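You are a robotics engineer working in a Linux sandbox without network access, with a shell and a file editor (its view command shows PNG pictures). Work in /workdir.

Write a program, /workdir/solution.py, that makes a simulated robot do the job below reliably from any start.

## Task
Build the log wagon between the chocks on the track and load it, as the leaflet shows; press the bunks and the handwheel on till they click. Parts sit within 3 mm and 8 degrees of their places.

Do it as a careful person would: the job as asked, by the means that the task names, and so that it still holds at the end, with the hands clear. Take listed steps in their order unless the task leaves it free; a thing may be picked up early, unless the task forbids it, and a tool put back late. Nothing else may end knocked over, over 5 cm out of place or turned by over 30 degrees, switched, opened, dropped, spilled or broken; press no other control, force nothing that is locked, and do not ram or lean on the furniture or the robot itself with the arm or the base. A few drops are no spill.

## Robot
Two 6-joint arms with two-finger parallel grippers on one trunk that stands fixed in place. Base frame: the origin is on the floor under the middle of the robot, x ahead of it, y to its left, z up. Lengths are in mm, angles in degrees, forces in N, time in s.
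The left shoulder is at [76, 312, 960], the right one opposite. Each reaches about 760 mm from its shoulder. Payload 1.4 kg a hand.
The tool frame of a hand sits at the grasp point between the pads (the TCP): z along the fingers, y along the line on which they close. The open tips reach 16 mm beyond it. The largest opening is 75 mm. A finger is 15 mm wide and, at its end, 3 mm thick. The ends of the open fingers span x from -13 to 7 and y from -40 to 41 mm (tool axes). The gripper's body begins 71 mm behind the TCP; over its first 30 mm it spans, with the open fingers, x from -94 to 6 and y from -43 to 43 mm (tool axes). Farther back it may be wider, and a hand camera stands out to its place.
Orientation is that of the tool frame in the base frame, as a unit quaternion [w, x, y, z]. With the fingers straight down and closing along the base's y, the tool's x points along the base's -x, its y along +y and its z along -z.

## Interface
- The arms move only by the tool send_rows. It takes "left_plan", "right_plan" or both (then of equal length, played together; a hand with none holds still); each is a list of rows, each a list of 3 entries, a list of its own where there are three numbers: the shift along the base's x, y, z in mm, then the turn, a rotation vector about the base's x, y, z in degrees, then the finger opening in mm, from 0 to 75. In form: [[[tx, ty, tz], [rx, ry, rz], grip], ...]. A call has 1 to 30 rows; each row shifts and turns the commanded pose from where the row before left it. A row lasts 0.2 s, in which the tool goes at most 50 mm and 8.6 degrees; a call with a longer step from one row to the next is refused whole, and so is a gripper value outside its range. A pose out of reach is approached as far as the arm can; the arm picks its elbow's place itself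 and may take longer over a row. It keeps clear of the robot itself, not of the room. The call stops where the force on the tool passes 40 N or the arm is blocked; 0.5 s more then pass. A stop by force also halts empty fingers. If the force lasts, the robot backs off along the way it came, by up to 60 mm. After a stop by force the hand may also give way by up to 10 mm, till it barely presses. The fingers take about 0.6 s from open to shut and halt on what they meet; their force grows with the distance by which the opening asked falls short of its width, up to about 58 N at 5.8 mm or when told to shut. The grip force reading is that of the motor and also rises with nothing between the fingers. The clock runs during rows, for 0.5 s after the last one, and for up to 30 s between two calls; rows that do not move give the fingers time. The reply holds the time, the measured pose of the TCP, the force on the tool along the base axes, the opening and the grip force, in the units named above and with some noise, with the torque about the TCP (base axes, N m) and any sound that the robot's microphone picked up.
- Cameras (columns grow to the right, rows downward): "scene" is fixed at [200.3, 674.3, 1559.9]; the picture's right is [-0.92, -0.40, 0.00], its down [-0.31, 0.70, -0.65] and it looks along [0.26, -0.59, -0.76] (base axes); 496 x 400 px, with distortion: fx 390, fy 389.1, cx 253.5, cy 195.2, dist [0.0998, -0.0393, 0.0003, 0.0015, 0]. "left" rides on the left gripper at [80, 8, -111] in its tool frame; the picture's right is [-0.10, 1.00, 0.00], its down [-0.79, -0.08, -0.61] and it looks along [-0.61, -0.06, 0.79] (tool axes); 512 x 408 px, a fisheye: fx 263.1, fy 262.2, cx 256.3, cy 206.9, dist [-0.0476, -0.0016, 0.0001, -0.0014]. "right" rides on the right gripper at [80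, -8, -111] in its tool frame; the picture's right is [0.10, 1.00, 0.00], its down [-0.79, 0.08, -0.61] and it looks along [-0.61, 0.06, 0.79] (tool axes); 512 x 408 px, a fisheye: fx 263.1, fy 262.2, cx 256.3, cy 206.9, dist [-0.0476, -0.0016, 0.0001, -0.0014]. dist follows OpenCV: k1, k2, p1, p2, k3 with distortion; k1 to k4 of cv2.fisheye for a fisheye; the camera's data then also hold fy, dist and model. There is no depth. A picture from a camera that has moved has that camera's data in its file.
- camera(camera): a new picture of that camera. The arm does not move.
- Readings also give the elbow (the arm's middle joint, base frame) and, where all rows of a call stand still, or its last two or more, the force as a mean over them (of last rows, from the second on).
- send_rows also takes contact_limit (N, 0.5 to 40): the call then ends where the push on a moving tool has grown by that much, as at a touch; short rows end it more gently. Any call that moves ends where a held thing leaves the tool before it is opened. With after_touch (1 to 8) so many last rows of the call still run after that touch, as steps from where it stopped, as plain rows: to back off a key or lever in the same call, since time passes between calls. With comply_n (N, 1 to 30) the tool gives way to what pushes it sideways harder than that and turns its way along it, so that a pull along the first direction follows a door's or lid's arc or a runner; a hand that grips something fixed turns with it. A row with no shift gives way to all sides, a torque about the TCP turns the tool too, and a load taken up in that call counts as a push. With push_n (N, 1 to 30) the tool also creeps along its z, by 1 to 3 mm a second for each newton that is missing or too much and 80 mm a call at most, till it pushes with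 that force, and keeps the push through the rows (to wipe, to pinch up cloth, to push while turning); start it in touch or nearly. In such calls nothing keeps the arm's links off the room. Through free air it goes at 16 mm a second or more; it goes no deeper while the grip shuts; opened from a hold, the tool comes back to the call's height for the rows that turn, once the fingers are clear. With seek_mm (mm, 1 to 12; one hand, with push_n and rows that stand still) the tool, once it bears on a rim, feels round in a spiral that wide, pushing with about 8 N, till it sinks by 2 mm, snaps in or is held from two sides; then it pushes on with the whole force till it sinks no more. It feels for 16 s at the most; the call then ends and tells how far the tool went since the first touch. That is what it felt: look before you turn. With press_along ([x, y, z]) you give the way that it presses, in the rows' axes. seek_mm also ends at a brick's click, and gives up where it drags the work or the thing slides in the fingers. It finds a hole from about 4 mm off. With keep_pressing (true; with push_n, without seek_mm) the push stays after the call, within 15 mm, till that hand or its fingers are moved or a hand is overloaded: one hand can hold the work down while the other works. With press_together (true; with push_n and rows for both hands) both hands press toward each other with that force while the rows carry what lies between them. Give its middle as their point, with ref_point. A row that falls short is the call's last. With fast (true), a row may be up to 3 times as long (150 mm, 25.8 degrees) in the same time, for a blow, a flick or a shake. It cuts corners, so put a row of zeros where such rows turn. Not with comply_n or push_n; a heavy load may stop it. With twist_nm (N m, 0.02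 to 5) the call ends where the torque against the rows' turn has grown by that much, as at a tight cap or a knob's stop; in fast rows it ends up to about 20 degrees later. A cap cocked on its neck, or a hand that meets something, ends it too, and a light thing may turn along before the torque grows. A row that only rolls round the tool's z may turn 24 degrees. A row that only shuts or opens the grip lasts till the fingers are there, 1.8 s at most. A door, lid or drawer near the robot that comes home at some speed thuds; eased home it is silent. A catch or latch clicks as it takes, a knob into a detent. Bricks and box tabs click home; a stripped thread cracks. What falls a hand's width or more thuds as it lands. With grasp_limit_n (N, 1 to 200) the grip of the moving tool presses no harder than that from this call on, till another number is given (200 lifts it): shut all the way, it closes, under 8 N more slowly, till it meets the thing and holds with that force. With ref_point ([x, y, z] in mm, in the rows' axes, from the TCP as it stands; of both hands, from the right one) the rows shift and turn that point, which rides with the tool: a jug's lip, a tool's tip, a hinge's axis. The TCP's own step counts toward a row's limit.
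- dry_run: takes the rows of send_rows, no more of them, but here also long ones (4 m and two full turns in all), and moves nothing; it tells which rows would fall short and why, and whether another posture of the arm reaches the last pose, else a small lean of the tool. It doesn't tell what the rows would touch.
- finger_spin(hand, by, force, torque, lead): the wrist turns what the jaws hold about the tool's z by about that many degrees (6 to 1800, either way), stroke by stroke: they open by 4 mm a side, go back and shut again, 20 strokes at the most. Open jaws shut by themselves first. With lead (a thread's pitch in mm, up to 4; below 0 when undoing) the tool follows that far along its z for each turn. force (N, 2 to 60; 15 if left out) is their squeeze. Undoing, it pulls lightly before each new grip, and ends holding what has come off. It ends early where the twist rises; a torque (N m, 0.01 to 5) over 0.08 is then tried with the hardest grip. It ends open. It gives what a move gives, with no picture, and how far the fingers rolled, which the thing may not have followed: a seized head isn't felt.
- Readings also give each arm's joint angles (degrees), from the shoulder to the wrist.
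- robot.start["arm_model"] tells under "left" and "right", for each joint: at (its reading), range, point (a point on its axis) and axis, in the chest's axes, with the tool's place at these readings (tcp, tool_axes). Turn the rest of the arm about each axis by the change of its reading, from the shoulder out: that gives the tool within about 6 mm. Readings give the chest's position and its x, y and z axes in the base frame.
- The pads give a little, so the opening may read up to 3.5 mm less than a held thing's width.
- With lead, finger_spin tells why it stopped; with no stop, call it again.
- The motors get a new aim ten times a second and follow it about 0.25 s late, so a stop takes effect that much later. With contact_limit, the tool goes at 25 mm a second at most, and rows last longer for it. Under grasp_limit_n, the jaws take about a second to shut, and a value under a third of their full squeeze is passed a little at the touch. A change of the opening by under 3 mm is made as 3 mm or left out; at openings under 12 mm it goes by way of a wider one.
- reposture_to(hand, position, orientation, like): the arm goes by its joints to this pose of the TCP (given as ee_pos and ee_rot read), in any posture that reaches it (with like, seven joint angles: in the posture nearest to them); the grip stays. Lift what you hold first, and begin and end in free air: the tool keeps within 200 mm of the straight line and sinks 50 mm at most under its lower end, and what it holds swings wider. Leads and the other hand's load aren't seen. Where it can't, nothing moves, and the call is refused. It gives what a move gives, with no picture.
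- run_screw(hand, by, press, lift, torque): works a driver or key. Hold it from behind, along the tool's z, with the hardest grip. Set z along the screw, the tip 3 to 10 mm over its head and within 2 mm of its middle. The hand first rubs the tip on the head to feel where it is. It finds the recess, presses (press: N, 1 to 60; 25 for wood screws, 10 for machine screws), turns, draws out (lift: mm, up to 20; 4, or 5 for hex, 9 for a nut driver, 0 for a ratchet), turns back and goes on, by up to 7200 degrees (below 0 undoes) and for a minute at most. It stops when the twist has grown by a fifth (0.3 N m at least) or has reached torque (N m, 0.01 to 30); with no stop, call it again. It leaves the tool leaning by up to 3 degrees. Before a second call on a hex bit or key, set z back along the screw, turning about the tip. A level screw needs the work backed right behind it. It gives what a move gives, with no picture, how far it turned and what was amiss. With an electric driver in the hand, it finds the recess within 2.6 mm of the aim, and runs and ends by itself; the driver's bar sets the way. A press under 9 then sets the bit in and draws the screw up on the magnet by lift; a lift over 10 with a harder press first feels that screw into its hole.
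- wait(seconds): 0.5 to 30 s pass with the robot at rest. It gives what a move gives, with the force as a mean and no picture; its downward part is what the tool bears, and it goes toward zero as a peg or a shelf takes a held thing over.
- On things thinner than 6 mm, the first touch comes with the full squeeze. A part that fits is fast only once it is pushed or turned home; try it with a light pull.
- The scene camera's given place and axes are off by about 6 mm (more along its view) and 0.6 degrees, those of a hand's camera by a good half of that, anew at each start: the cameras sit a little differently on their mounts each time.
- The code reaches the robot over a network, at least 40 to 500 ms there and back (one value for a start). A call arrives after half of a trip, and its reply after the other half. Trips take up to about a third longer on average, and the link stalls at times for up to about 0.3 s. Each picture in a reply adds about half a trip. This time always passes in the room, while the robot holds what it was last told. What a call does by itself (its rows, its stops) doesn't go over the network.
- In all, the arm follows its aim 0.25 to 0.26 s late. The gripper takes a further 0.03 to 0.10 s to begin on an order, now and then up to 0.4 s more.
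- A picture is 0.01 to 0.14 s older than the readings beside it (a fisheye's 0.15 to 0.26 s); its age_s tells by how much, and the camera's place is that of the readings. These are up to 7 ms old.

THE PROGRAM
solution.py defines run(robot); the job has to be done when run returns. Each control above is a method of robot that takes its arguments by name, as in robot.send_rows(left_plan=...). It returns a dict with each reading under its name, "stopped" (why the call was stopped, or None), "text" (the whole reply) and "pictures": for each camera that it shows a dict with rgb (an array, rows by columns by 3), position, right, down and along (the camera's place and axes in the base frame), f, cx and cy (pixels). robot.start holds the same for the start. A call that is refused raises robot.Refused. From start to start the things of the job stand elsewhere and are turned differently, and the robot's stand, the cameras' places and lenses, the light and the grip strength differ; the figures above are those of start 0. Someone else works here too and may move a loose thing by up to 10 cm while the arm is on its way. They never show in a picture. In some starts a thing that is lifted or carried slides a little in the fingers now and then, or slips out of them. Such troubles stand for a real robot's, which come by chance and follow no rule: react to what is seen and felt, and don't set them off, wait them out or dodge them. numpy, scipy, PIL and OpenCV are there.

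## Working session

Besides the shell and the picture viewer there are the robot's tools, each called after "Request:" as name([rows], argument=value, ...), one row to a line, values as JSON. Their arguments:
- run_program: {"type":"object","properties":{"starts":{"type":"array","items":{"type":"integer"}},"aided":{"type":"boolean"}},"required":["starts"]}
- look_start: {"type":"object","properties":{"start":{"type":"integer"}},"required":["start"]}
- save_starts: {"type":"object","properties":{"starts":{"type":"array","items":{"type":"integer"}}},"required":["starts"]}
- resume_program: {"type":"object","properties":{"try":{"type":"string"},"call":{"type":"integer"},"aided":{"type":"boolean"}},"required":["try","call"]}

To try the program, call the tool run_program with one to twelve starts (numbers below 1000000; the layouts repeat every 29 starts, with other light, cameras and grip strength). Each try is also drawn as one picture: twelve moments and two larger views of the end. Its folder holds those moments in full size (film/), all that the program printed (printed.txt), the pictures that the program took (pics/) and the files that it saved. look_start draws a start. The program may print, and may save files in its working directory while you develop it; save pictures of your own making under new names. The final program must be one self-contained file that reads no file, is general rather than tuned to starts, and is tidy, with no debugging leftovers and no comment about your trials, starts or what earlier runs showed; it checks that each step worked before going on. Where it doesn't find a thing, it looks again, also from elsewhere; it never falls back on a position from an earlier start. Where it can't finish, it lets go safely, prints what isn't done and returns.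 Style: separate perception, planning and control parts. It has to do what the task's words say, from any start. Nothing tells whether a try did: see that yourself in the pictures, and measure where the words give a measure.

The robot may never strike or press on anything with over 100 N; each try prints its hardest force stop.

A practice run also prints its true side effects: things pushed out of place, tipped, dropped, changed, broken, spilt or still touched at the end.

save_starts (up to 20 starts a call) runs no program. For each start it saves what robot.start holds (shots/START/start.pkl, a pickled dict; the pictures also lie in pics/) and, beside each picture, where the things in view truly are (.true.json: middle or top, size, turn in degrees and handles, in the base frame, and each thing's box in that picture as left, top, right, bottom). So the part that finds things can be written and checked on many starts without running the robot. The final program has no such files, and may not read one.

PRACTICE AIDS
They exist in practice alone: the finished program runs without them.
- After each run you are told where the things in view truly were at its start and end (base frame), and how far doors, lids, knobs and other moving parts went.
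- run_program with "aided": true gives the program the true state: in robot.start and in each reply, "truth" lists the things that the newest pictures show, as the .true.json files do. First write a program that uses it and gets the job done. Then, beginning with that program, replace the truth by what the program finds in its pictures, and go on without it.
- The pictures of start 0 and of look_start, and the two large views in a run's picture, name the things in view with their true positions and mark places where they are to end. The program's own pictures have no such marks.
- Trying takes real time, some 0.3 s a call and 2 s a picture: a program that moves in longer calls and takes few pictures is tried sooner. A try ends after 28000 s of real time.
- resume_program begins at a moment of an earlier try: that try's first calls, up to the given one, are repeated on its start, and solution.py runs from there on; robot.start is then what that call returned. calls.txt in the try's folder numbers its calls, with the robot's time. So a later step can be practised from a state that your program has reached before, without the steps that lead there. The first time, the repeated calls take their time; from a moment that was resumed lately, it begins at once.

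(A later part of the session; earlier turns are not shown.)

```bash
cd /workdir && wc -l src/* solution.py && ls dev runs | tail -60 && df -h . | tail -1 && cat dev/mk.sh && cat dev/dbg.py
```

```text
   101 src/00_head.py
   160 src/05_solids.py
   176 src/10_camera.py
    52 src/12_fingers.py
   158 src/15_fit.py
    53 src/16_register.py
   299 src/20_parts.py
   264 src/22_find.py
   134 src/24_scene.py
   158 src/30_arm.py
   198 src/40_paths.py
   199 src/42_grasps.py
    64 src/43_pushes.py
    63 src/44_raking.py
   235 src/50_hand.py
   216 src/60_worker.py
   132 src/61_search.py
   188 src/62_place.py
   240 src/70_job.py
  3298 solution.py
  6388 total
040_start13
040_start2
040_start24
040_start26
040_start3
040_start4
040_start5
040_start6
040_start9
041_start24
042_start24
043_start24
044_start24
045_start2
045_start24
046_start24
047_start24
048_start24
049_start24
050_start24
051_start24
052_start24
053_start24
054_start24
055_start24
056_start24
057_start24
058_start24
059_start29
059_start32
059_start36
059_start37
059_start38
059_start39
059_start40
059_start41
059_start43
059_start44
059_start53
059_start55
060_start29
061_start38
062_start39
063_start43
064_start53
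065_start74
065_start75
065_start76
065_start77
065_start78
065_start79
065_start80
065_start81
065_start83
065_start84
065_start85
065_start86
066_start76
067_start85
068_start86
/dev/vda        252G   25G   57G  30% /
#!/bin/bash
cd /workdir; python - "$@" <<'P'
import glob,sys
parts=[open(f).read().strip('\n') for f in sorted(glob.glob('src/*.py'))+sys.argv[1:]]
open('solution.py','w').write('\n\n\n'.join(parts)+'\n')
P
python -m py_compile solution.py && wc -l solution.py
# ---- development harness ----
import pickle, time, os, re, traceback
np.set_printoptions(precision=2, suppress=True, linewidth=200)
cv2.setNumThreads(1)
class DBG:
    n=0; f=None; truth={}; t0=time.process_time(); shot=0; robot=None
def say(*a):
    if DBG.f is None: DBG.f=open('log.txt','w')
    print('[%d %.0fs]'%(DBG.n,time.process_time()-DBG.t0),*a,file=DBG.f,flush=True)
_call=Link.call
def call(self,name,**a):
    DBG.n+=1
    r=_call(self,name,**a)
    if r.get('truth'): DBG.last_truth=r['truth']
    for t in r.get('truth',[]): DBG.truth[(t['name'],tuple(t['centre']))]=t
    txt=r['text']; extra=[l for l in txt.split('\n') if not re.match(r'(time_s|left_|right_|chest|$)',l)]
    if name!='camera' and (r.get('stopped') or len(extra)>DBG.__dict__.get('quiet',1)): say('   >>',name,{k:v for k,v in a.items() if 'plan' not in k},r.get('stopped'),' / '.join(extra)[:400])
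    return r
Link.call=call
def dd(a,b):
    d=difference(a,b); d[3:]=np.degrees(d[3:]); return d
def overlay(v,things,scene,centre,name,half=80,sc=3):
    u=np.round(v.project(centre)).astype(int); u=np.clip(u,half-20,[511-half+20,407-half+20])
    im=cv2.warpAffine(v.rgb[:,:,::-1],np.array([[-sc,0,sc*(u[0]+half)],[0,-sc,sc*(u[1]+half)]],float),(2*half*sc,2*half*sc),flags=cv2.INTER_CUBIC)
    im=(255*(im/255.)**0.7).astype(np.uint8)
    for t,col in zip(things,[(0,0,255),(255,255,0),(0,255,255),(255,0,255)]*3):
        for q in (u+half-visible_lines(t.kind.shape,t.pose,v,scene.screens(t))[1])*sc: cv2.circle(im,tuple(np.round(q*16).astype(int)),14,col,-1,cv2.LINE_AA,4)
    cv2.putText(im,name,(5,18),0,0.55,(0,255,255),2); os.makedirs('o',exist_ok=True); cv2.imwrite('o/'+name+'.jpg',im,[1,88])
_look=Worker.look
def look(self,hands,spreads=None,expected=None):
    before={t:t.pose for t in spreads or {}}; own={t:t.own for t in before}; tools=[h.tool for h in hands]
    missing=_look(self,hands,spreads,expected); views=list(self.scene.views)[-len(hands):]
    for k,(h,v,t) in enumerate(zip(hands,views,tools)):
        name='%03d'%v.n
        say('  look',name,h.side,'share %.2f'%v.share,'innov',dd(h.tool,t),'doubt %.2f'%v.doubt(h.tool[:3,3]))
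        if spreads: overlay(v,list(spreads),self.scene,list(spreads)[0].centre,name)
        if DBG.__dict__.get('keep',True):
            os.makedirs('w',exist_ok=True)
            pickle.dump(dict(truth=v.truth,before=[(t.kind.name,p) for t,p in before.items()],rgb=v.rgb,side=h.side,pose=v.pose,cov=v.covariance,share=v.share,mount=v.mount,opening=v.fingers.opening,screens=(v.screens.poses,v.screens.halves,v.screens.round),things=[(t.kind.name,t.pose,t is h.held) for t in self.scene.things]),open('w/'+name+'.pkl','wb'))
    for t in self.scene.of(TRACK):
        if t in self.fits and t not in before: say('      (track)',' '.join('%.2f/%d'%e for e in self.fits[t].each),'sup %.2f'%self.fits[t].support,t.pose[:3,3])
    for t in before:
        f=self.fits.get(t)
        say('     ',t.kind.name,'MISSING' if t in missing else 'HIDDEN' if f is None else ' '.join('%.2f/%d'%e for e in f.each),'own moved',dd(t.own,own[t]),'at',t.pose[:3,3])
    return missing
Worker.look=look
class _P(pickle.Pickler):
    def persistent_id(s,o):
        if isinstance(o,Kind): return ('kind',o.name)
        if isinstance(o,type) and globals().get(o.__name__) is o: return ('class',o.__name__)
        if o is DBG.robot: return ('robot','')
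class _U(pickle.Unpickler):
    def persistent_load(s,p):
        if p[0]=='kind': return [k for k in globals().values() if isinstance(k,Kind) and k.name==p[1]][0]
        return globals()[p[1]] if p[0]=='class' else DBG.robot
def checkpoint(w,name):
    views=w.scene.views; w.scene.views=collections.deque(maxlen=views.maxlen); reading=w.link.reading; w.link.reading={k:v for k,v in reading.items() if k!='pictures'}
    with open('cp_%s.pkl'%name,'wb') as f: _P(f).dump((w,DBG.n,DBG.truth))
    w.scene.views=views; w.link.reading=reading; say('== checkpoint',name,'call',DBG.n)
def restore(robot,path):
    DBG.robot=robot; w,DBG.n,DBG.truth=_U(open(path,'rb')).load(); return w
def save_lens(robot):
    if 'left' in robot.start.get('pictures',{}): pickle.dump(robot.start['pictures'],open('lens.pkl','wb'))

_restore=restore
def restore(robot,path):
    w=_restore(robot,path)
    for h in w.hands:
        h.strain=np.zeros(6)
        if not hasattr(h,'wander'): h.wander=np.zeros(6); h.last_joints=h.motors
    return w
_plan=Job.plan
def plan(self,place,parts):
    t0=time.process_time(); r=_plan(self,place,parts)
    if r is None: say('PLAN',place.name,'NONE','%.1fs'%(time.process_time()-t0)); return r
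    part,tr=r; say('PLAN',place.name,part.centre,tr.arm.side,'cost %.1f'%tr.cost,'take',tr.take.tool[:3,2],'%.0f'%tr.take.opening,'put',tr.put.tool[:3,2],'%.0f'%tr.put.opening,'stage',tr.stage and tr.stage.settled[:3,3],'%.1fs'%(time.process_time()-t0)); return r
Job.plan=plan
def traced(cls,name,show):
    f=getattr(cls,name)
    def g(self,*a,**k):
        r=f(self,*a,**k); say('  ',name,*show(self,r,*a)); return r
    setattr(cls,name,g)
def _miss(f): m=f.place.miss(f.part); return m[0],'%.1f'%m[1]
traced(Fitting,'align',lambda s,r,*a:_miss(s)); traced(Fitting,'lower',lambda s,r,*a:(a[0],*_miss(s),s.hand.force))
traced(Fitting,'run',lambda s,r,*a:('RESULT',s.place.name,*_miss(s)))
traced(Hand,'feel_in',lambda s,r,*a:(s.side,s.force,s.tool[:3,3])); traced(Worker,'rake',lambda s,r,*a:('RAKED',a[1].centre,'r %.0f'%np.linalg.norm((a[1].centre-a[0].arm.base)[:2]))); traced(Worker,'let_go',lambda s,r,*a:(a[0].force,))
traced(Hand,'bear',lambda s,r,*a:(s.side,'%.0f'%a[1],'clicks',s.link.clicks,'F',s.force,'tip',apply(s.tool,a[0]),'strain',s.strain.round(1))); traced(Worker,'take',lambda s,r,*a:('opening',a[0].opening))
Builder=Job
_refine=refine
def refine(kind,t,views,others):
    t0=time.process_time(); f=_refine(kind,t,views,others)
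    if f.support>LOOKS[kind].least-0.15: say('     refine',kind.name,apply(f.pose,kind.centre),'s%.2f p%.2f'%(f.support,paint_score(kind,f.pose,views)),'up %.2f'%f.pose[2,2],len(views),'%.1fs'%(time.process_time()-t0))
    return f
_find=find
def find(kind,views,low,high,count,others,hints=(),margin=0.):
    r=_find(kind,views,low,high,count,others,hints,margin); say('FIND',kind.name,count,len(views),'views ->',[apply(t,kind.centre) for t in r[0]],len(r[1]))
    if getattr(DBG,'keepfind',True) and DBG.f is not None:
        os.makedirs('f',exist_ok=True); pickle.dump(dict(kind=kind.name,views=[getattr(v,'n',None) for v in views],low=low,high=high,count=count,others=(others.poses,others.halves,others.round),hints=hints,found=r[0]),open('f/%03d_%s.pkl'%(DBG.n,kind.name.replace(' ','')),'wb'))
    return r
_snap=Worker.snap
def snap(self,hand):
    v=_snap(self,hand); v.n=DBG.n; v.truth=DBG.__dict__.get('last_truth'); return v
Worker.snap=snap

import builtins
def print(*a,**k):
    if 'file' in k: return builtins.print(*a,**k)
    say('PRINT',*a); DBG.troubles=DBG.__dict__.get('troubles',0)+1
    if str(a[0]).startswith(('Not done','The wagon','CRASH','calls')): builtins.print(*[str(x)[:60] for x in a])
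_work_on=Job.work_on
def work_on(self,place):
    if DBG.n>2600 or DBG.__dict__.get('troubles',0)>22: raise RuntimeError('dev cap')
    checkpoint(self,'%04d'%DBG.n); return _work_on(self,place)
Job.work_on=work_on
_glide=Hand.glide
def glide(self,point,goal,*a):
    n=DBG.n; r=_glide(self,point,goal,*a); say('     glide',self.side,'left %.1f'%r,'off',(apply(self.tool,point)-goal)[:2],'F',self.force,DBG.n-n,'calls'); return r
Hand.glide=glide
for _n in ('search','put_away','withdraw','review','set_down'): traced(Job,_n,lambda s,r,*a:(r if not isinstance(r,np.ndarray) else r[:3,3],))
_run=run
def run(robot):
    DBG.robot=robot; save_lens(robot)
    try: _run(robot)
    except Exception: say(traceback.format_exc()); print('CRASH',traceback.format_exc()[-400:])
    print('calls',DBG.n,'cpu %.0f'%(time.process_time()-DBG.t0))
traced(Snapping,'run',lambda s,r,*a:('SNAPPED',s.place.name,*_miss(s)))
_restore2=restore
def restore(robot,path):
    w=_restore2(robot,path)
    for p in w.places: p.snaps=p.kind in (BUNK,HANDWHEEL); p.tries=getattr(p,'tries',0)
    return w
_restore3=restore
def restore(robot,path):
    w=_restore3(robot,path)
    if not hasattr(w,'bound_for'): w.bound_for=w.rack=None
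    w.link.hands=w.hands
    return w
_plan_stroke=plan_stroke
def plan_stroke(arm,part,held,*a):
    t0=time.process_time(); s=_plan_stroke(arm,part,held,*a)
    if s is None: say('PLAN stroke NONE')
    else: tool=s.first@inverse(held); say('PLAN stroke',part.kind.name,part.centre,'r %.0f'%np.linalg.norm((part.centre-arm.base)[:2]),'yaw %.0f'%yaw_of(part.pose),'shift',s.shift[:2],'up',s.first[:3,2],'q',arm.solve(tool).round(),'%.1fs'%(time.process_time()-t0))
    return s

_ps=plan_snapping
def plan_snapping(arm,other,*a):
    t0=time.process_time(); r=_ps(arm,other,*a)
    say('PLAN snapping',r and ('cost %.1f %.1f'%(r[0].cost,r[1].cost),r[0].tool[:3,2].round(2).tolist(),r[1].tool[:3,2].round(2).tolist(),apply(r[1].tool,r[1].tip).round().tolist()),'%.1fs'%(time.process_time()-t0)); return r
_restore4=restore
def restore(robot,path):
    w=_restore4(robot,path)
    for h in w.hands: h.mount_support=getattr(h,'mount_support',0.9)
    return w

_restore5=restore
def restore(robot,path):
    w=_restore5(robot,path); w.link.popped=getattr(w.link,'popped',False); w.efforts=collections.Counter()
    for t in w.scene.things: t.lost=getattr(t,'lost',False)
    for p in w.places: p.end_play=getattr(p,'end_play',TOLERANCE)
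    return w
_blockers=Job.blockers
def blockers(self,place):
    r=_blockers(self,place)
    if r: say('PLAN BLOCKERS',place.name,[(t.kind.name,t.centre) for t in r])
    return r
Job.blockers=blockers
traced(Job,'find_unsnapped',lambda s,r,*a:('UNSNAPPED',[(p.name,p.clicked,p.miss(p.part)[0].round(1).tolist()) for p in s.places if p.snaps and p.part]))
_restore6=restore
def restore(robot,path):
    w=_restore6(robot,path); w.reviewed=getattr(w,'reviewed',False)
    for p in w.places: p.tries=getattr(p,'tries',0)
    w.scene.mat=w.scene.mat[w.scene.mat[:,0]>NEAREST_X]
    return w
_restore7=restore
def restore(robot,path):
    w=_restore7(robot,path)
    for t in w.scene.things: t.inspected=getattr(t,'inspected',False)
    return w
```

```bash
cd /workdir && cp -r src dev/src_bak9 && cat src/00_head.py src/20_parts.py
```

```text
"""Builds the log wagon on the chocked track and loads it, as the leaflet shows.

Perception registers each hand picture to the grid of the cutting mat and fits models of the parts to it.
Planning chooses grasps that the arms can reach at both the pick and the place, clear of everything else.
Control drives the soft arms by their readings and checks each step. Lengths in mm, angles in degrees.
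"""
import collections
import contextlib
import copy
import itertools

import cv2
import numpy as np
from scipy import linalg, ndimage
from scipy.sparse import csgraph
from scipy.spatial.transform import Rotation

# ======================================================================================================
# Geometry
# ======================================================================================================

EX, EY, EZ = np.eye(3)
SIDES = (-1, 1)


def unit(v):
    v = np.asarray(v, float)
    return v / (np.linalg.norm(v, axis=-1, keepdims=True) + 1e-12)


def turn(rotvec_rad):
    return cv2.Rodrigues(np.asarray(rotvec_rad, float))[0]


def turns(axis, radians):
    """Rotation matrices about one unit axis, for an array of angles."""
    cross = np.cross(np.eye(3), axis)
    angle = np.asarray(radians, float)[..., None, None]
    return np.eye(3) + np.sin(angle) * cross + (1 - np.cos(angle)) * (cross @ cross)


def about(axis, degrees):
    return turn(unit(axis) * np.radians(degrees))


def rotvec(rot):
    return Rotation.from_matrix(rot).as_rotvec()


def pose(position=(0, 0, 0), rot=None):
    t = np.eye(4)
    t[:3, 3] = position
    if rot is not None:
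        t[:3, :3] = rot
    return t


def flat_pose(x, y, z, yaw=0.0):
    return pose((x, y, z), about(EZ, yaw))


def spun(axis, degrees):
    return pose(rot=about(axis, degrees))


def inverse(t):
    return pose(-t[:3, :3].T @ t[:3, 3], t[:3, :3].T)


def apply(t, points):
    return np.asarray(points, float) @ t[:3, :3].T + t[:3, 3]


def shifted(t, shift):
    return pose(t[:3, 3] + shift, t[:3, :3])


def nudged(t, step):
    """The pose shifted by step[:3] and turned about its own origin by the rotation vector step[3:] (rad)."""
    return pose(t[:3, 3] + step[:3], turn(step[3:]) @ t[:3, :3])


def difference(a, b):
    """The step that nudges pose b into pose a."""
    return np.r_[a[:3, 3] - b[:3, 3], rotvec(a[:3, :3] @ b[:3, :3].T)]


def gap(a, b):
    """Distance (mm) and angle (degrees) between two poses."""
    step = difference(a, b)
    return np.linalg.norm(step[:3]), np.degrees(np.linalg.norm(step[3:]))


def yaw_of(t):
    return np.degrees(np.arctan2(t[1, 0], t[0, 0]))


def wrapped(value, period=360.0):
    return (value + period / 2) % period - period / 2


# ======================================================================================================
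# The kit: shapes of the things, and their places on the wagon
# ======================================================================================================

BOARD_Z = 8.0
AXLE_X = 52.0
AXLE_Z = 42.0
SEAT_Z = 9.5
DECK_Z = 41.0
STAFF = (98.0, -26.0)
TOLERANCE = 3.1


def both_ways(half):
    return -half, half


def track_shape():
    parts = [box(both_ways(140), both_ways(55), (0, 10.5))]
    parts += [box(28.1 * (k - 4.5) + np.array([-6, 6]), both_ways(46), (9, 14)) for k in range(10)]
    for side in SIDES:
        rail = 24 * side + np.array([-1.4, 1.4])
        parts.append(box(both_ways(140), rail, (13, 26)))
        parts += [box(a * AXLE_X + b * np.array([14.3, 19]), rail, (25, 32)) for a in SIDES for b in SIDES]
    return Shape(union(parts), 5.0)


def frame_shape():
    parts = [box(both_ways(93), both_ways(7), (29.5, DECK_Z)), cylinder((*STAFF, 40), (*STAFF, 70.8), 2.5)]
    for s in SIDES:
        parts += [box(both_ways(93), (30 * s, 38 * s), (29.5, DECK_Z)), box((92.2 * s, 104 * s), both_ways(38), (22.6, DECK_Z)),
                  box((43 * s, 61 * s), both_ways(31), (29.5, DECK_Z)), box((48.1 * s, 55.9 * s), both_ways(11.9), (40, 49)),
                  box((100 * s, 124 * s), both_ways(10), (18.6, 22)), box((110.2 * s, 117.8 * s), both_ways(3.8), (21, 29))]
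        for r in SIDES:
            parts.append(box((41 * s, 63 * s), (30 * r, 37 * r), (SEAT_Z + 3, 30)))
            parts += [box(AXLE_X * s + k * np.array([3.5, 11]), (30 * r, 37 * r), (0, 14)) for k in SIDES]
    return Shape(union(parts), 3.5)


def wheelset_shape():
    parts = [cylinder((0, -38, 0), (0, 38, 0), 3)]
    for s in SIDES:
        parts += [cylinder((0, a * s, 0), (0, b * s, 0), r) for a, b, r in ((20.3, 21.2, 18), (21, 27.6, 16))]
    return Shape(union(parts), 3.0, rings=[((0, 27.9 * s, 0), 13.2, s * EY) for s in SIDES])


def coupler_shape():
    return Shape(union([box((-19.7, -2.8), both_ways(8.85), (0, 9.6)), box((-4, 8), both_ways(3.9), (0.2, 8.2)),
                        box((7.4, 12.4), both_ways(7.65), (0.3, 11.8)), box((12, 19.8), (2.5, 7.65), (0.3, 11.8)),
                        box((16.8, 19.8), (-2.5, 3.5), (0.3, 11.8))]), 1.8)


def handwheel_shape():
    hub = cylinder((0, 0, 0), (0, 0, 10.5), 4.8) + cylinder((0, 0, 11), (0, 0, 13), 3.6)
    return Shape(hub + cylinder((0, 0, 9.9), (0, 0, 12), 12.5), 2.0, rings=[((0, 0, 12), 10.1, EZ)])


def bunk_shape():
    holes = [((0, 35 * s, 14), 3.15, EZ) for s in SIDES]
    return Shape(box(both_ways(8.9), both_ways(43.9), (0, 14)), 3.0, rings=holes,
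                 slot=box(both_ways(4.1), both_ways(12.1), (0, 8)))


def stake_shape():
    return Shape(cylinder((0, 0, 9.2), (0, 0, 60), 3.7) + cylinder((0, 0, 0.3), (0, 0, 10), 2.85), 2.0)


def log_shape():
    sawn_ends = [((75 * s, 0, 0), radius, s * EX) for s in SIDES for radius in (14.25, 14.55)]
    return Shape(cylinder((-75, 0, 0), (75, 0, 0), 14.7), 5.0, rings=sawn_ends)


def frame_board_shape():
    return Shape(box(both_ways(90), both_ways(145), (0, BOARD_Z)) + box((39.6, 57.5), (-138, 5), (7, 20)), 6.0)


def stake_holes():
    return [pose((48.4, y, 12)) for y in (-122, -85, -48, -11)]


def log_board_shape():
    return Shape(box(both_ways(110), both_ways(145), (0, BOARD_Z)), 6.0)


def leaflet_shape():
    lean = pose((-97, 0, 0), about(EY, 27.5))
    return Shape(box((0, 150), both_ways(210), (0, 297)).at(lean), 9.0, box((0, 0.8), both_ways(210), (0, 297)).at(lean))


PAD = np.array([0.5, 0.0, 10.5])
Grip = collections.namedtuple("Grip", "pose width cost fitting rough", defaults=[False])
Rest = collections.namedtuple("Rest", "released settled")


def way_out(tool):
    """The way in which open fingers leave a part: as nearly upward as their pads allow."""
    return unit(EZ - tool[:3, 1] * tool[2, 1])


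def tip_depth(lean):
    """How far the fingertips reach below the middle of the pads at a lean."""
    return 5.5 * np.cos(np.radians(lean)) + 6 * np.sin(np.radians(lean))


def grips(width, closing, down, points, leans, both_hands=False, fitting=True, cost=0.0):
    """Ways to hold a part, with the middle of the pads at each point; the first is the best.

    A lean turns the hand about the line on which it closes, its camera going down. Only a fitting grip
    serves to put the part in its place."""
    found = []
    for sign, (rank, point), lean in itertools.product(SIDES if both_hands else (1,), enumerate(points), leans):
        y = sign * np.array(closing, float)
        rot = np.array([np.cross(y, down), y, down]).T @ about(EY, -lean)
        found.append(Grip(pose(point - rot @ PAD, rot), width, cost + 0.25 * rank + ((lean - 10) / 28) ** 2, fitting))
    return found


def turnings(axis, step, flip=None):
    spins = [spun(axis, angle) for angle in range(0, 360, step)]
    return spins if flip is None else spins + [spun(flip, 180) @ spin for spin in spins]


UPRIGHT = [(EX, 0, 0, 0)]


def topplings(axis, angles):
    """A block stands upright, or is let go at a tilt about an axis and falls to the nearest of these angles."""
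    return UPRIGHT + [(axis, settled + 32 * side, settled, 3) for settled in angles for side in SIDES]


class Kind:
    """A kind of part: its shape, the turns that leave it the same, how to hold it and lay it, and how deep it goes in.

    A rest is an axis, the angles about it at which the part is let go and settles, and the height that it falls.
    One with a pivot also goes in a little tilted about that line along its x, which lets the arm reach farther."""

    def __init__(self, name, shape, symmetries=(np.eye(4),), ways=(), depth=0.0, centre=(0, 0, 0), axis=None,
                 rests=UPRIGHT, pivot=None):
        self.name, self.shape, self.depth, self.centre, self.axis = name, shape, depth, np.array(centre, float), axis
        self.symmetries, self.grips = np.array(symmetries), list(ways)
        self.tilts = {} if pivot is None else {
            angle: pose(pivot * EZ) @ spun(EX, angle) @ pose(-pivot * EZ) for angle in (-9, -7, -5, -3, 3, 5, 7, 9)}
        self.radius = np.linalg.norm(shape.hull - self.centre, axis=1).max()
        self.rests = [Rest(self.lying(about(line, released), height), self.lying(about(line, settled)))
                      for line, released, settled, height in rests]

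    def lying(self, rot, height=0.0):
        """The pose in which it has its middle over the origin and its lowest point at a height."""
        return pose((*-(rot @ self.centre)[:2], height - (self.shape.hull @ rot[2]).min()), rot)

    def nearest(self, t, goal):
        """Of the poses that look like t, the one that is turned least from the goal."""
        alike = t @ self.symmetries
        best = alike[(alike[:, :3, :3] * goal[:3, :3]).sum((1, 2)).argmax()]
        if self.axis is None:
            return best
        return best @ spun(self.axis, np.degrees(rotvec(best[:3, :3].T @ goal[:3, :3]) @ self.axis))


LEANS = (*range(-40, 40, 10), *range(35, 66, 5))
TRACK = Kind("track", track_shape(), turnings(EZ, 180))
LEAFLET = Kind("leaflet", leaflet_shape(), centre=(-90, 0, 15))
FRAME_BOARD = Kind("frame board", frame_board_shape())
LOG_BOARD = Kind("log board", log_board_shape(), turnings(EZ, 180))
LANDMARKS = (TRACK, FRAME_BOARD, LOG_BOARD, LEAFLET)
WHEELSET = Kind("wheelset", wheelset_shape(), turnings(EY, 10, EZ),
                grips(6, EX, -EZ, [(0, y, 0) for y in (0, 4, -4, 8, -8)], range(0, 56, 5)), 8, axis=EY)
FRAME = Kind("frame", frame_shape(), ways=grips(14, EY, -EZ, [(x, 0, 35) for x in (0, 14, -14)], LEANS, True),
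             depth=14, centre=(0, 0, 35.5), pivot=14)
COUPLER = Kind("coupler", coupler_shape(), depth=7, centre=(0, 0, 6), rests=topplings(EX, (0, 90, -90)), pivot=1,
               ways=grips(17.6, EY, -EZ, [(x, 0, z) for z in (7.3, 8.5, 9.7) for x in (-9, -6)], LEANS, True)
               + [grip for lean in range(0, 51, 10) for grip in grips(12.4, EX, -EZ, [(13.6, 1, 9 + tip_depth(lean))], [lean], True, cost=3.0)]
               + grips(39.4, EX, -EZ, [(0, 2.5, z) for z in (7.5, 9.7)], LEANS, True, False, 1.0)
               + grips(39.4, EX, EY, [(0, 0, 5)], LEANS[:8], True, False, 1.0)
               + grips(39.4, EX, -EY, [(0, 3, 5)], LEANS[:8], True, False, 1.0)
               + grips(39.4, EX, EZ, [(0, 2.5, 3)], LEANS[:8], True, False, 1.0))
BUNK = Kind("bunk", bunk_shape(), turnings(EZ, 180), depth=8, centre=(0, 0, 7),
            rests=topplings(EY, [0]) + [(EX, 90, 90, 0), (EX, 180, 180, 0)],
            ways=grips(18, EX, -EZ, [(0, y, z) for y in (0, 12, -12) for z in (8.5, 10.5)], LEANS)
            + grips(14, EZ, EX, [(x, y, 7) for x in (-5, -2) for y in (0, 22, -22)], LEANS, True, False, 1.0)
            + grips(18, EX, EZ, [(0, y, z) for z in (2.5, 5) for y in (0, 22, -22)], LEANS, False, False, 1.0))
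HANDWHEEL = Kind("handwheel", handwheel_shape(), turnings(EZ, 10), depth=7, centre=(0, 0, 6.5), axis=EZ,
                 rests=UPRIGHT + [(EX, tilt, 52, height) for tilt, height in ((60, 3), (72, 3), (84, 3), (88, 14))],
                 ways=grips(25.5, EY, -EZ, [(0, 0, 9.5), (0, 0, 11)], LEANS)
                 + grips(9.6, EY, EZ, [(0, 0, 1.5), (0, 0, 0)], LEANS[:3] + LEANS[-7:], False, False, 1.0))
STAKE = Kind("stake", stake_shape(), turnings(EZ, 10), depth=9, centre=(0, 0, 30), axis=EZ, rests=[(EX, 90, 90, 0)],
             ways=grips(7.8, EY, -EZ, [(0, 0, 46), (0, 0, 53)], LEANS)
             + grips(7.8, EY, -EZ, [(-4.6, 0, 44)], range(55, 91, 5))
             + grips(7.8, EY, -EZ, [(4.6, 0, 44)], range(-55, -29, 5), cost=3.0)
             + grips(7.8, EY, EX, [(-4.4, 0, 34)], LEANS[2:9], True, False, 1.0))
LOG = Kind("log", log_shape(), turnings(EX, 10, EZ),
           grips(30, EY, -EZ, [(x, 0, z) for x in (0, 14, -14) for z in (0.5, 2.5)], range(-30, 51, 10)), 10, axis=EX)


class Thing:
    """A thing in the room. One that sits on another goes along with it."""

    def __init__(self, kind, t, carrier=None):
        self.kind, self.carrier = kind, carrier
        self.doubted = self.inspected = self.lost = False
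        self.pose = t

    @property
    def pose(self):
        return self.own if self.carrier is None else self.carrier.pose @ self.own

    @pose.setter
    def pose(self, t):
        self.own = t if self.carrier is None else inverse(self.carrier.pose) @ t

    @property
    def centre(self):
        return apply(self.pose, self.kind.centre)

    @property
    def solids(self):
        return self.kind.shape.body.at(self.pose)

    @property
    def toppled(self):
        """Whether it lies on another side than its foot; which one, only a close look tells."""
        return len(self.kind.rests) > 1 and self.pose[2, 2] < 0.8

    def mount_on(self, carrier):
        t = self.pose
        self.carrier = carrier
        self.pose = t

    def rides_on(self, other):
        return self is other or isinstance(self.carrier, Thing) and self.carrier.rides_on(other)


class Place:
    """Where a part belongs, on the part in the place below. Its way there is straight down, or slants at first."""

    def __init__(self, name, kind, below, own, slant=(0, 0, 0), entry=20.0):
        self.name, self.kind, self.below, self.own, self.part = name, kind, below, own, None
        self.slant, self.entry = np.array(slant, float), kind.depth + entry
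        self.snaps, self.clicked, self.tries, self.end_play = kind in (BUNK, HANDWHEEL), False, 0, TOLERANCE

    def over(self, height=0.0):
        aside = self.slant * np.clip(height - self.kind.depth, 0, 22)
        return self.below.part.pose @ pose(height * EZ + aside) @ self.own

    def miss(self, part):
        """How far a part is from the place: a shift in the place's axes, and an angle."""
        t = self.kind.nearest(inverse(self.over()) @ part.pose, np.eye(4))
        return t[:3, 3], gap(t, np.eye(4))[1]

    def holds(self, part):
        """Whether a part is in the place; one that snaps in may still have to be pressed home."""
        shift, angle = self.miss(part)
        shift[2] -= np.clip(shift[2], 0, self.snaps * (self.kind.depth - 4.5))
        return np.linalg.norm(shift) < TOLERANCE and abs(shift[0]) < self.end_play and angle < 10

    def blocked_by(self, thing):
        """Whether a thing lies in the place or in the last of the way there."""
        shape, skin = self.kind.shape, apply(thing.pose, thing.kind.shape.skin)
        return any(min(shape.body.at(t).distance(skin).min(), thing.solids.distance(apply(t, shape.skin)).min()) < -2
                   for t in map(self.over, (0, 5, 12)))

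    def take_in(self, part):
        self.part = part
        part.mount_on(self.below.part)
        part.pose = self.kind.nearest(part.pose, self.over())

    @property
    def filled(self):
        return self.part is not None and (self.clicked or self.holds(self.part))

    @property
    def done(self):
        return self.clicked if self.snaps else self.filled


def place_of(landmark):
    place = Place(landmark.kind.name, landmark.kind, None, landmark.pose)
    place.part = landmark
    return place


def rack_places(board):
    return [Place("borrowed stake", STAKE, place_of(board), hole) for hole in stake_holes()]


def wagon_places(track):
    """The places of the leaflet's steps, in their order; x runs along the track to the right, y away from the robot."""
    ground, ends = place_of(track), {"left": -1, "right": 1}
    wheelsets = [Place(f"{end} wheelset", WHEELSET, ground, pose((s * AXLE_X, 0, AXLE_Z))) for end, s in ends.items()]
    frame = Place("frame", FRAME, ground, pose((0, 0, AXLE_Z - SEAT_Z)))
    couplers = [Place(f"{end} coupler", COUPLER, frame, flat_pose(s * 125.5, 0, 22, 90 - 90 * s), (0.25 * s, 0, 0))
                for end, s in ends.items()]
    bunks = [Place(f"{end} bunk", BUNK, frame, pose((s * AXLE_X, 0, DECK_Z))) for end, s in ends.items()]
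    handwheel = Place("handwheel", HANDWHEEL, frame, pose((*STAFF, 64)))
    stakes = [Place(f"{row} stake of the {bunk.name}", STAKE, bunk, pose((0, 35 * s, 4.3)))
              for row, s in (("far", 1), ("near", -1)) for bunk in bunks[::-1]]
    logs = [Place(f"{row} log", LOG, frame, pose((0, 15.4 * s, 70)), (0, -0.35 * s, 0), 48) for row, s in (("far", 1), ("near", -1))]
    logs.append(Place("top log", LOG, frame, pose((0, 0, 95.7))))
    return [*wheelsets, frame, *couplers, *bunks, handwheel, *stakes, *logs]
```

```bash
cd /workdir && cat src/70_job.py src/61_search.py
```

```text
# ======================================================================================================
# Control: the job
# ======================================================================================================

FITTINGS = {BUNK: Pressing, LOG: Laying}


class Job(Searcher):
    """Fills the wagon's places one after the other, and makes good what goes wrong on the way."""

    def __init__(self, robot):
        super().__init__(robot)
        self.places, self.efforts, self.tried = [], collections.Counter(), []
        self.bound_for, self.rack, self.reviewed = None, None, False

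    def build(self):
        self.survey()
        self.places = wagon_places(self.scene.of(TRACK)[0])
        self.fill()

    def fill(self):
        while max(self.efforts.values(), default=0) < 16:
            place = self.next_place()
            self.efforts[place] += 1
            try:
                if self.link.popped:
                    self.find_unsnapped()
                elif self.doubts():
                    self.clear_doubts()
                elif place:
                    self.reviewed = False
                    self.work_on(place)
                elif self.reviewed:
                    return
                else:
                    self.review()
            except Trouble as trouble:
                print(f"{place.name if place else 'last look'}: {trouble}")
                self.break_off()

    def break_off(self):
        for hand in self.hands:
            with contextlib.suppress(Trouble):
                self.withdraw(hand)

    def finish(self):
        """Leaves the hands empty and clear of the wagon."""
        self.break_off()
        for hand in self.hands:
            with contextlib.suppress(Trouble):
                if hand.held:
                    self.put_away(hand)
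                self.park(hand)

    def holder(self, thing):
        return next((hand for hand in self.hands if hand.held is thing), None)

    def in_place(self, thing):
        return any(place.part is thing and place.filled for place in self.places)

    def loose(self, kind):
        return [thing for thing in self.scene.of(kind) if not self.in_place(thing)]

    def next_place(self):
        """The first place that lacks its part. A part that has come to lie in an empty place counts as put in."""
        for place in self.places:
            for part in self.loose(place.kind) if place.below.part and not place.filled else ():
                if place.holds(part) and not self.holder(part):
                    place.take_in(part)
        return next((place for place in self.places if not place.done), None)

    def doubts(self):
        """The things that were not where they had been, or seem to have left their places.

        While a hand is full, only those of the wagon count."""
        busy = any(hand.held for hand in self.hands)
        return [thing for thing in self.scene.things if not self.holder(thing)
                and (thing.doubted and not busy or thing.carrier and (thing.doubted or not self.in_place(thing)))]

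    def clear_doubts(self):
        for thing in self.doubts():
            place = next((place for place in self.places if place.part is thing), None)
            found = thing.pose if place and place.clicked else self.search(thing.kind, thing)
            thing.doubted, thing.inspected, thing.lost = False, True, found is None
            if found is not None:
                thing.pose = thing.kind.nearest(found, thing.pose)
                if place and place.below.kind is TRACK and not place.filled:
                    self.scene.take_along(place)
            if not self.in_place(thing):
                thing.mount_on(None)

    def find_unsnapped(self):
        """After a pop, the snapped part that stands highest is the one that has come off."""
        self.link.popped, heights = False, {}
        for place in (place for place in self.places if place.clicked):
            found = self.inspect(place.part)
            if found is not None:
                place.part.pose = place.kind.nearest(found, place.part.pose)
            heights[place] = np.inf if found is None else place.miss(place.part)[0][2]
        if heights:
            place = max(heights, key=heights.get)
            place.clicked, place.tries, place.part.doubted = False, 0, heights[place] == np.inf

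    def blockers(self, place):
        """What lies in a place or over it, the topmost first: all but the parts up to it and what rides on such a part."""
        fine = [other.part for other in self.places[:self.places.index(place) + 1] if other.filled]
        things = [thing for thing in self.scene.things if thing.kind not in LANDMARKS and thing not in fine
                  and thing.carrier not in self.scene.of(place.kind)]
        return sorted(filter(place.blocked_by, things), key=lambda thing: -thing.centre[2])

    def plan_clearing(self, parts):
        """A part to set down on the mat, and how: by one of its own grips, or else pinched as it lies."""
        arms = [hand.arm for hand in self.hands]
        for rough, part in itertools.product((False, True), parts):
            transfer = Route(arms, part, as_it_lies(part) if rough else part.kind, None, self.scene, self.tried).nearer()
            if transfer:
                return part, transfer
        return None

    def plan_unloading(self, place):
        """How to take off the last of the later parts beside a place, where they leave the fingers no room."""
        middle = apply(place.over(), [place.kind.centre])
        later = [other.part for other in self.places[self.places.index(place) + 1:]
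                 if other.filled and not other.clicked and other.part.solids.distance(middle)[0] < 60]
        clearing = self.plan_clearing(later[-1:])
        if clearing is None:
            raise Trouble("no hand has room to put it in")
        return clearing

    def plan(self, place, parts):
        """Which of the parts to move next for a place, and how."""
        arms = [hand.arm for hand in self.hands]
        routes = [Route(arms, part, part.kind, place.over(), self.scene, self.tried) for part in parts]
        if not any(route.can_put() for route in routes):
            return self.plan_unloading(place)
        best, limit = None, np.inf
        for route in routes:
            transfer = route.direct(limit)
            if transfer:
                best, limit = (route.part, transfer), transfer.cost
        limit -= DETOUR
        for route in routes:
            transfer = route.staged(limit)
            if transfer:
                best, limit = (route.part, transfer), transfer.cost - 2
        return best or self.plan_clearing(parts)

    def work_on(self, place):
        """Takes one step towards filling a place."""
        hand = next((hand for hand in self.hands if hand.held), None)
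        bound_for, self.bound_for = self.bound_for, None
        if hand and bound_for and bound_for in (place, self.rack):
            return self.fit(hand, bound_for)
        if hand:
            part = hand.held
            self.put_away(hand)
            part.doubted = True
            return
        parts, blockers = self.loose(place.kind), self.blockers(place)
        if len(blockers) == 1 and blockers[0] in parts and not place.filled:
            parts = blockers
        elif clearing := self.plan_clearing(blockers[:1]):
            return self.carry_out(place, *clearing)
        if place.filled:
            return Snapping(self, place).run()
        if plan := parts and self.plan(place, parts):
            return self.carry_out(place, *plan)
        for part in parts:
            part.doubted = not part.inspected
        if not self.doubts() and not self.rake_nearer(parts):
            self.find_another(place)

    def find_another(self, place):
        found = self.search(place.kind)
        if found is None:
            self.efforts[place] += 5
            raise Trouble(f"no {place.kind.name} was found that a hand can take")
        self.scene.things.append(Thing(place.kind, found))

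    def rake_nearer(self, parts):
        """Borrows a stake to rake in a part that no hand can grasp where it lies; tells whether it could."""
        for part, hand in itertools.product(parts, self.hands):
            plan = plan_raking(hand.arm, part, [stake for stake in self.loose(STAKE) if stake is not part], self.scene)
            if plan:
                stake, hold = plan
                self.rack = next((hole for board in self.scene.of(FRAME_BOARD) for hole in rack_places(board)
                                  if hole.holds(stake)), None)
                self.park(self.other(hand))
                self.take(hand, stake, hold)
                self.bound_for = self.rack
                self.rake(hand, part)
                return True
        return False

    def carry_out(self, place, part, transfer):
        hand = self.left if transfer.arm is self.left.arm else self.right
        self.park(self.other(hand))
        self.tried.append(transfer.take.tool)
        self.take(hand, part, transfer.take)
        self.tried[-1] = transfer.put.tool
        if transfer.stage:
            self.set_down(hand, transfer.stage)
            part.doubted |= transfer.take.grip.rough
        else:
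            self.bound_for = place
            self.fit(hand, place)
        if transfer.stage or place.filled:
            self.tried.pop()

    def fit(self, hand, place):
        FITTINGS.get(place.kind, Fitting)(self, hand, place).run()

    def review(self):
        """Looks over both ends of the wagon, to see whether all is still in its place."""
        frame = self.scene.of(FRAME)[0]
        for side in SIDES:
            point = apply(frame.pose, (75 * side, 0, 65))
            for hand in self.hands:
                self.park(hand)
            eyes = [hand for hand in self.hands if self.face(hand, point, 200, 42, range(-40, 41, 20))]
            parts = [part for part in self.scene.of(COUPLER, HANDWHEEL, STAKE, LOG)
                     if np.linalg.norm(part.centre - point) < 90 and not part.lost]
            if eyes:
                self.see(eyes, {part: LAID if part.kind is LOG else SEATED for part in [frame, *parts]})
        self.reviewed = True


def run(robot):
    job = Job(robot)
    try:
        job.build()
    except Trouble as trouble:
        print(trouble)
    finally:
        job.finish()
    undone = [place.name for place in job.places if not place.done or place.part.lost]
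    if job.places and not undone:
        print("The wagon is built and loaded.")
    else:
        print("Not done:", ", ".join(undone) or "the whole wagon")
# ======================================================================================================
# Control: looking for things
# ======================================================================================================

SURE = 0.06


class Searcher(Worker):
    """Takes the cameras to where things may be, till it has found them."""

    KIT = {FRAME_BOARD: 1, FRAME: 1, STAKE: 4, COUPLER: 2, HANDWHEEL: 1, LOG_BOARD: 1, LOG: 3, BUNK: 2, WHEELSET: 2}
    # Where things are sought first, as corners of a region about the track's middle.
    LEFT, RIGHT = ((-240, 130), (300, 420)), ((-240, -470), (150, -100))
    TABLE = ((-250, -520), (320, 520))

    def survey(self):
        """Finds the track, the leaflet behind it and the kit on both sides."""
        scene = self.scene
        self.glance(self.left, ((390, 200, 0, 5), (400, 90, -15, 10), (430, 130, -20, 28), (430, 330, 10, 25)))
        if not self.gather(TRACK, 1, np.array([(330, -150), (700, 280)])):
            raise Trouble("the track was not found")
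        self.right.calibration.share_origin(self.left.calibration)
        self.glance(self.right, ((390, -130, 10, 5), (400, -20, 20, 10), (420, -260, 0, 20)))
        track = scene.of(TRACK)[0]
        seen_by_both = refine(TRACK, track.pose, best_views(scene.views, track.centre), Solids())
        track.pose = TRACK.nearest(seen_by_both.pose, flat_pose(0, 0, 0, -90))
        scene.map_wall()
        if not self.gather(LEAFLET, 1, self.region(((190, -200), (290, 80)))):
            raise Trouble("the leaflet was not found")
        scene.headroom = 88
        self.scan(self.region(((-160, 0), (-140, 0))), ((0, 65),), 2)
        scene.map_mat()
        for corners, ways, kinds in ((self.LEFT, ((0, 68), (-55, 52), (55, 52)), list(self.KIT)[:5]),
                                     (self.RIGHT, ((35, 62), (-40, 60)), list(self.KIT)[5:])):
            scene.views.clear()
            self.scan(self.region(corners), ways)
            for kind in kinds:
                hints = [board.pose @ hole for board in scene.of(FRAME_BOARD) for hole in stake_holes() if kind is STAKE]
                self.gather(kind, self.KIT[kind], self.region(corners), hints)
        scene.headroom = 0
        scene.views.clear()

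    def glance(self, hand, spots):
        """First pictures from high up, from which an arm learns how it truly stands."""
        for x, y, yaw, lean in spots:
            self.go(hand, hand.arm.solve(pose((x, y, 900), about(EZ, yaw) @ about(EY, -lean) @ DOWN)))
            self.look([hand])
        self.park(hand)

    def region(self, corners):
        return self.scene.of(TRACK)[0].pose[:2, 3] + corners

    def scan(self, corners, ways, hands=1, distance=240, height=755):
        """Takes pictures of a region with the nearest empty hands, from each (azimuth, elevation)."""
        counts = np.maximum(np.round(np.ptp(corners, axis=0) / 200), 1)
        spots = np.array(list(itertools.product(*(low + (high - low) * (np.arange(count) + 0.5) / count
                                                  for low, high, count in zip(*corners, counts)))))
        empty = [hand for hand in self.hands if hand.calibration.begun and not hand.held]
        away = np.array([np.linalg.norm(spots - hand.arm.base[:2], axis=1) for hand in empty])
        for hand, own in zip(empty, away):
            for spot in spots[(own == away.min(0)) | (own < 640) & (hands > 1)]:
                self.park(self.other(hand))
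                for azimuth, elevation in ways:
                    if self.face(hand, (*spot, height), distance, elevation, (azimuth,)):
                        self.look([hand])

    def seek(self, kind, count, corners, hints=(), top=MAT_Z + 12, but=(), margin=0.0):
        """The poses of up to so many things of a kind; it looks again from elsewhere if need be."""
        found, top = [], MAT_Z if kind in LANDMARKS else top

        def find_more(hints):
            others = self.scene.solids(*but) + union(kind.shape.body.at(t) for t in found)
            more, doubtful = find(kind, list(self.scene.views), (*corners[0], MAT_Z), (*corners[1], top),
                                  count - len(found), others, hints, margin)
            found.extend(more)
            return doubtful

        if hints:
            find_more(hints)
        for ways in (((-30, 75), (60, 45)), ((20, 50), (-70, 45)), ()):
            doubtful = find_more(()) if len(found) < count else []
            if len(found) == count or not ways:
                return found
            for spot in doubtful[:2]:
                self.scan(np.array([spot[:2]] * 2), ways, 1, 170 + min(kind.radius, 110), spot[2])
            if not doubtful or ways[0][0] > 0:
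                self.scan(corners, ways[:1])

    def gather(self, kind, count, corners, hints=()):
        """Adds things of a kind to the scene; tells whether there were so many. One that has toppled needs a closer look."""
        found = [Thing(kind, t) for t in self.seek(kind, count, corners, hints)]
        for thing in found:
            thing.doubted = thing.toppled
        self.scene.things += found
        return len(found) == count

    def inspect(self, thing):
        """The pose of a thing that is still about where it was, from close pictures; or None."""
        scene, kind = self.scene, thing.kind
        scene.views.clear()
        self.scan(np.array([thing.centre[:2]] * 2), ((0, 68), (-60, 45), (60, 45)), 1 + bool(thing.carrier),
                  170 + min(kind.radius, 90), thing.centre[2])
        views = best_views(scene.views, thing.centre)
        if thing.carrier and views:
            fit = scene.follow(thing, views, LAID if kind is LOG else LET_GO)[0]
            if fit.support > LOOKS[kind].least:
                return fit.pose
        others, low, high = scene.solids(thing), thing.centre - 40, thing.centre + 40
        for hints in ([thing.pose], ()):
            for t in find(kind, list(scene.views), (*low[:2], MAT_Z), high, 1, others, hints, SURE)[0]:
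                return t
        return None

    def search(self, kind, lost=None):
        """The pose of a missing thing: round where it was last, or else anywhere on the table; or None."""
        scene, table = self.scene, self.region(self.TABLE)
        wagon = self.region(((-60, -150), (60, 150)))
        regions = [lost.centre[:2] + np.array([[-reach], [reach]]) for reach in (125, 230) if lost]
        regions += [self.region(corners) for corners in (self.LEFT, self.RIGHT, ((-240, -140), (150, 160)))]
        scene.headroom = 60
        try:
            found = lost and self.inspect(lost)
            for k, corners in enumerate(np.clip(regions, *table) if found is None else ()):
                near = bool(lost) and k == 0
                scene.views.clear()
                self.scan(corners, ((0, 70), (-55, 50), (55, 50)) if near else ((-35, 62), (35, 62)), 1 + near, 240 + 40 * near)
                top = MAT_Z + (105 if ((corners[0] < wagon[1]) & (corners[1] > wagon[0])).all() else 30)
                for t in self.seek(kind, 1, corners, (), top, [lost] * bool(lost), SURE):
                    return t
            return found
        finally:
            scene.headroom = 0
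```

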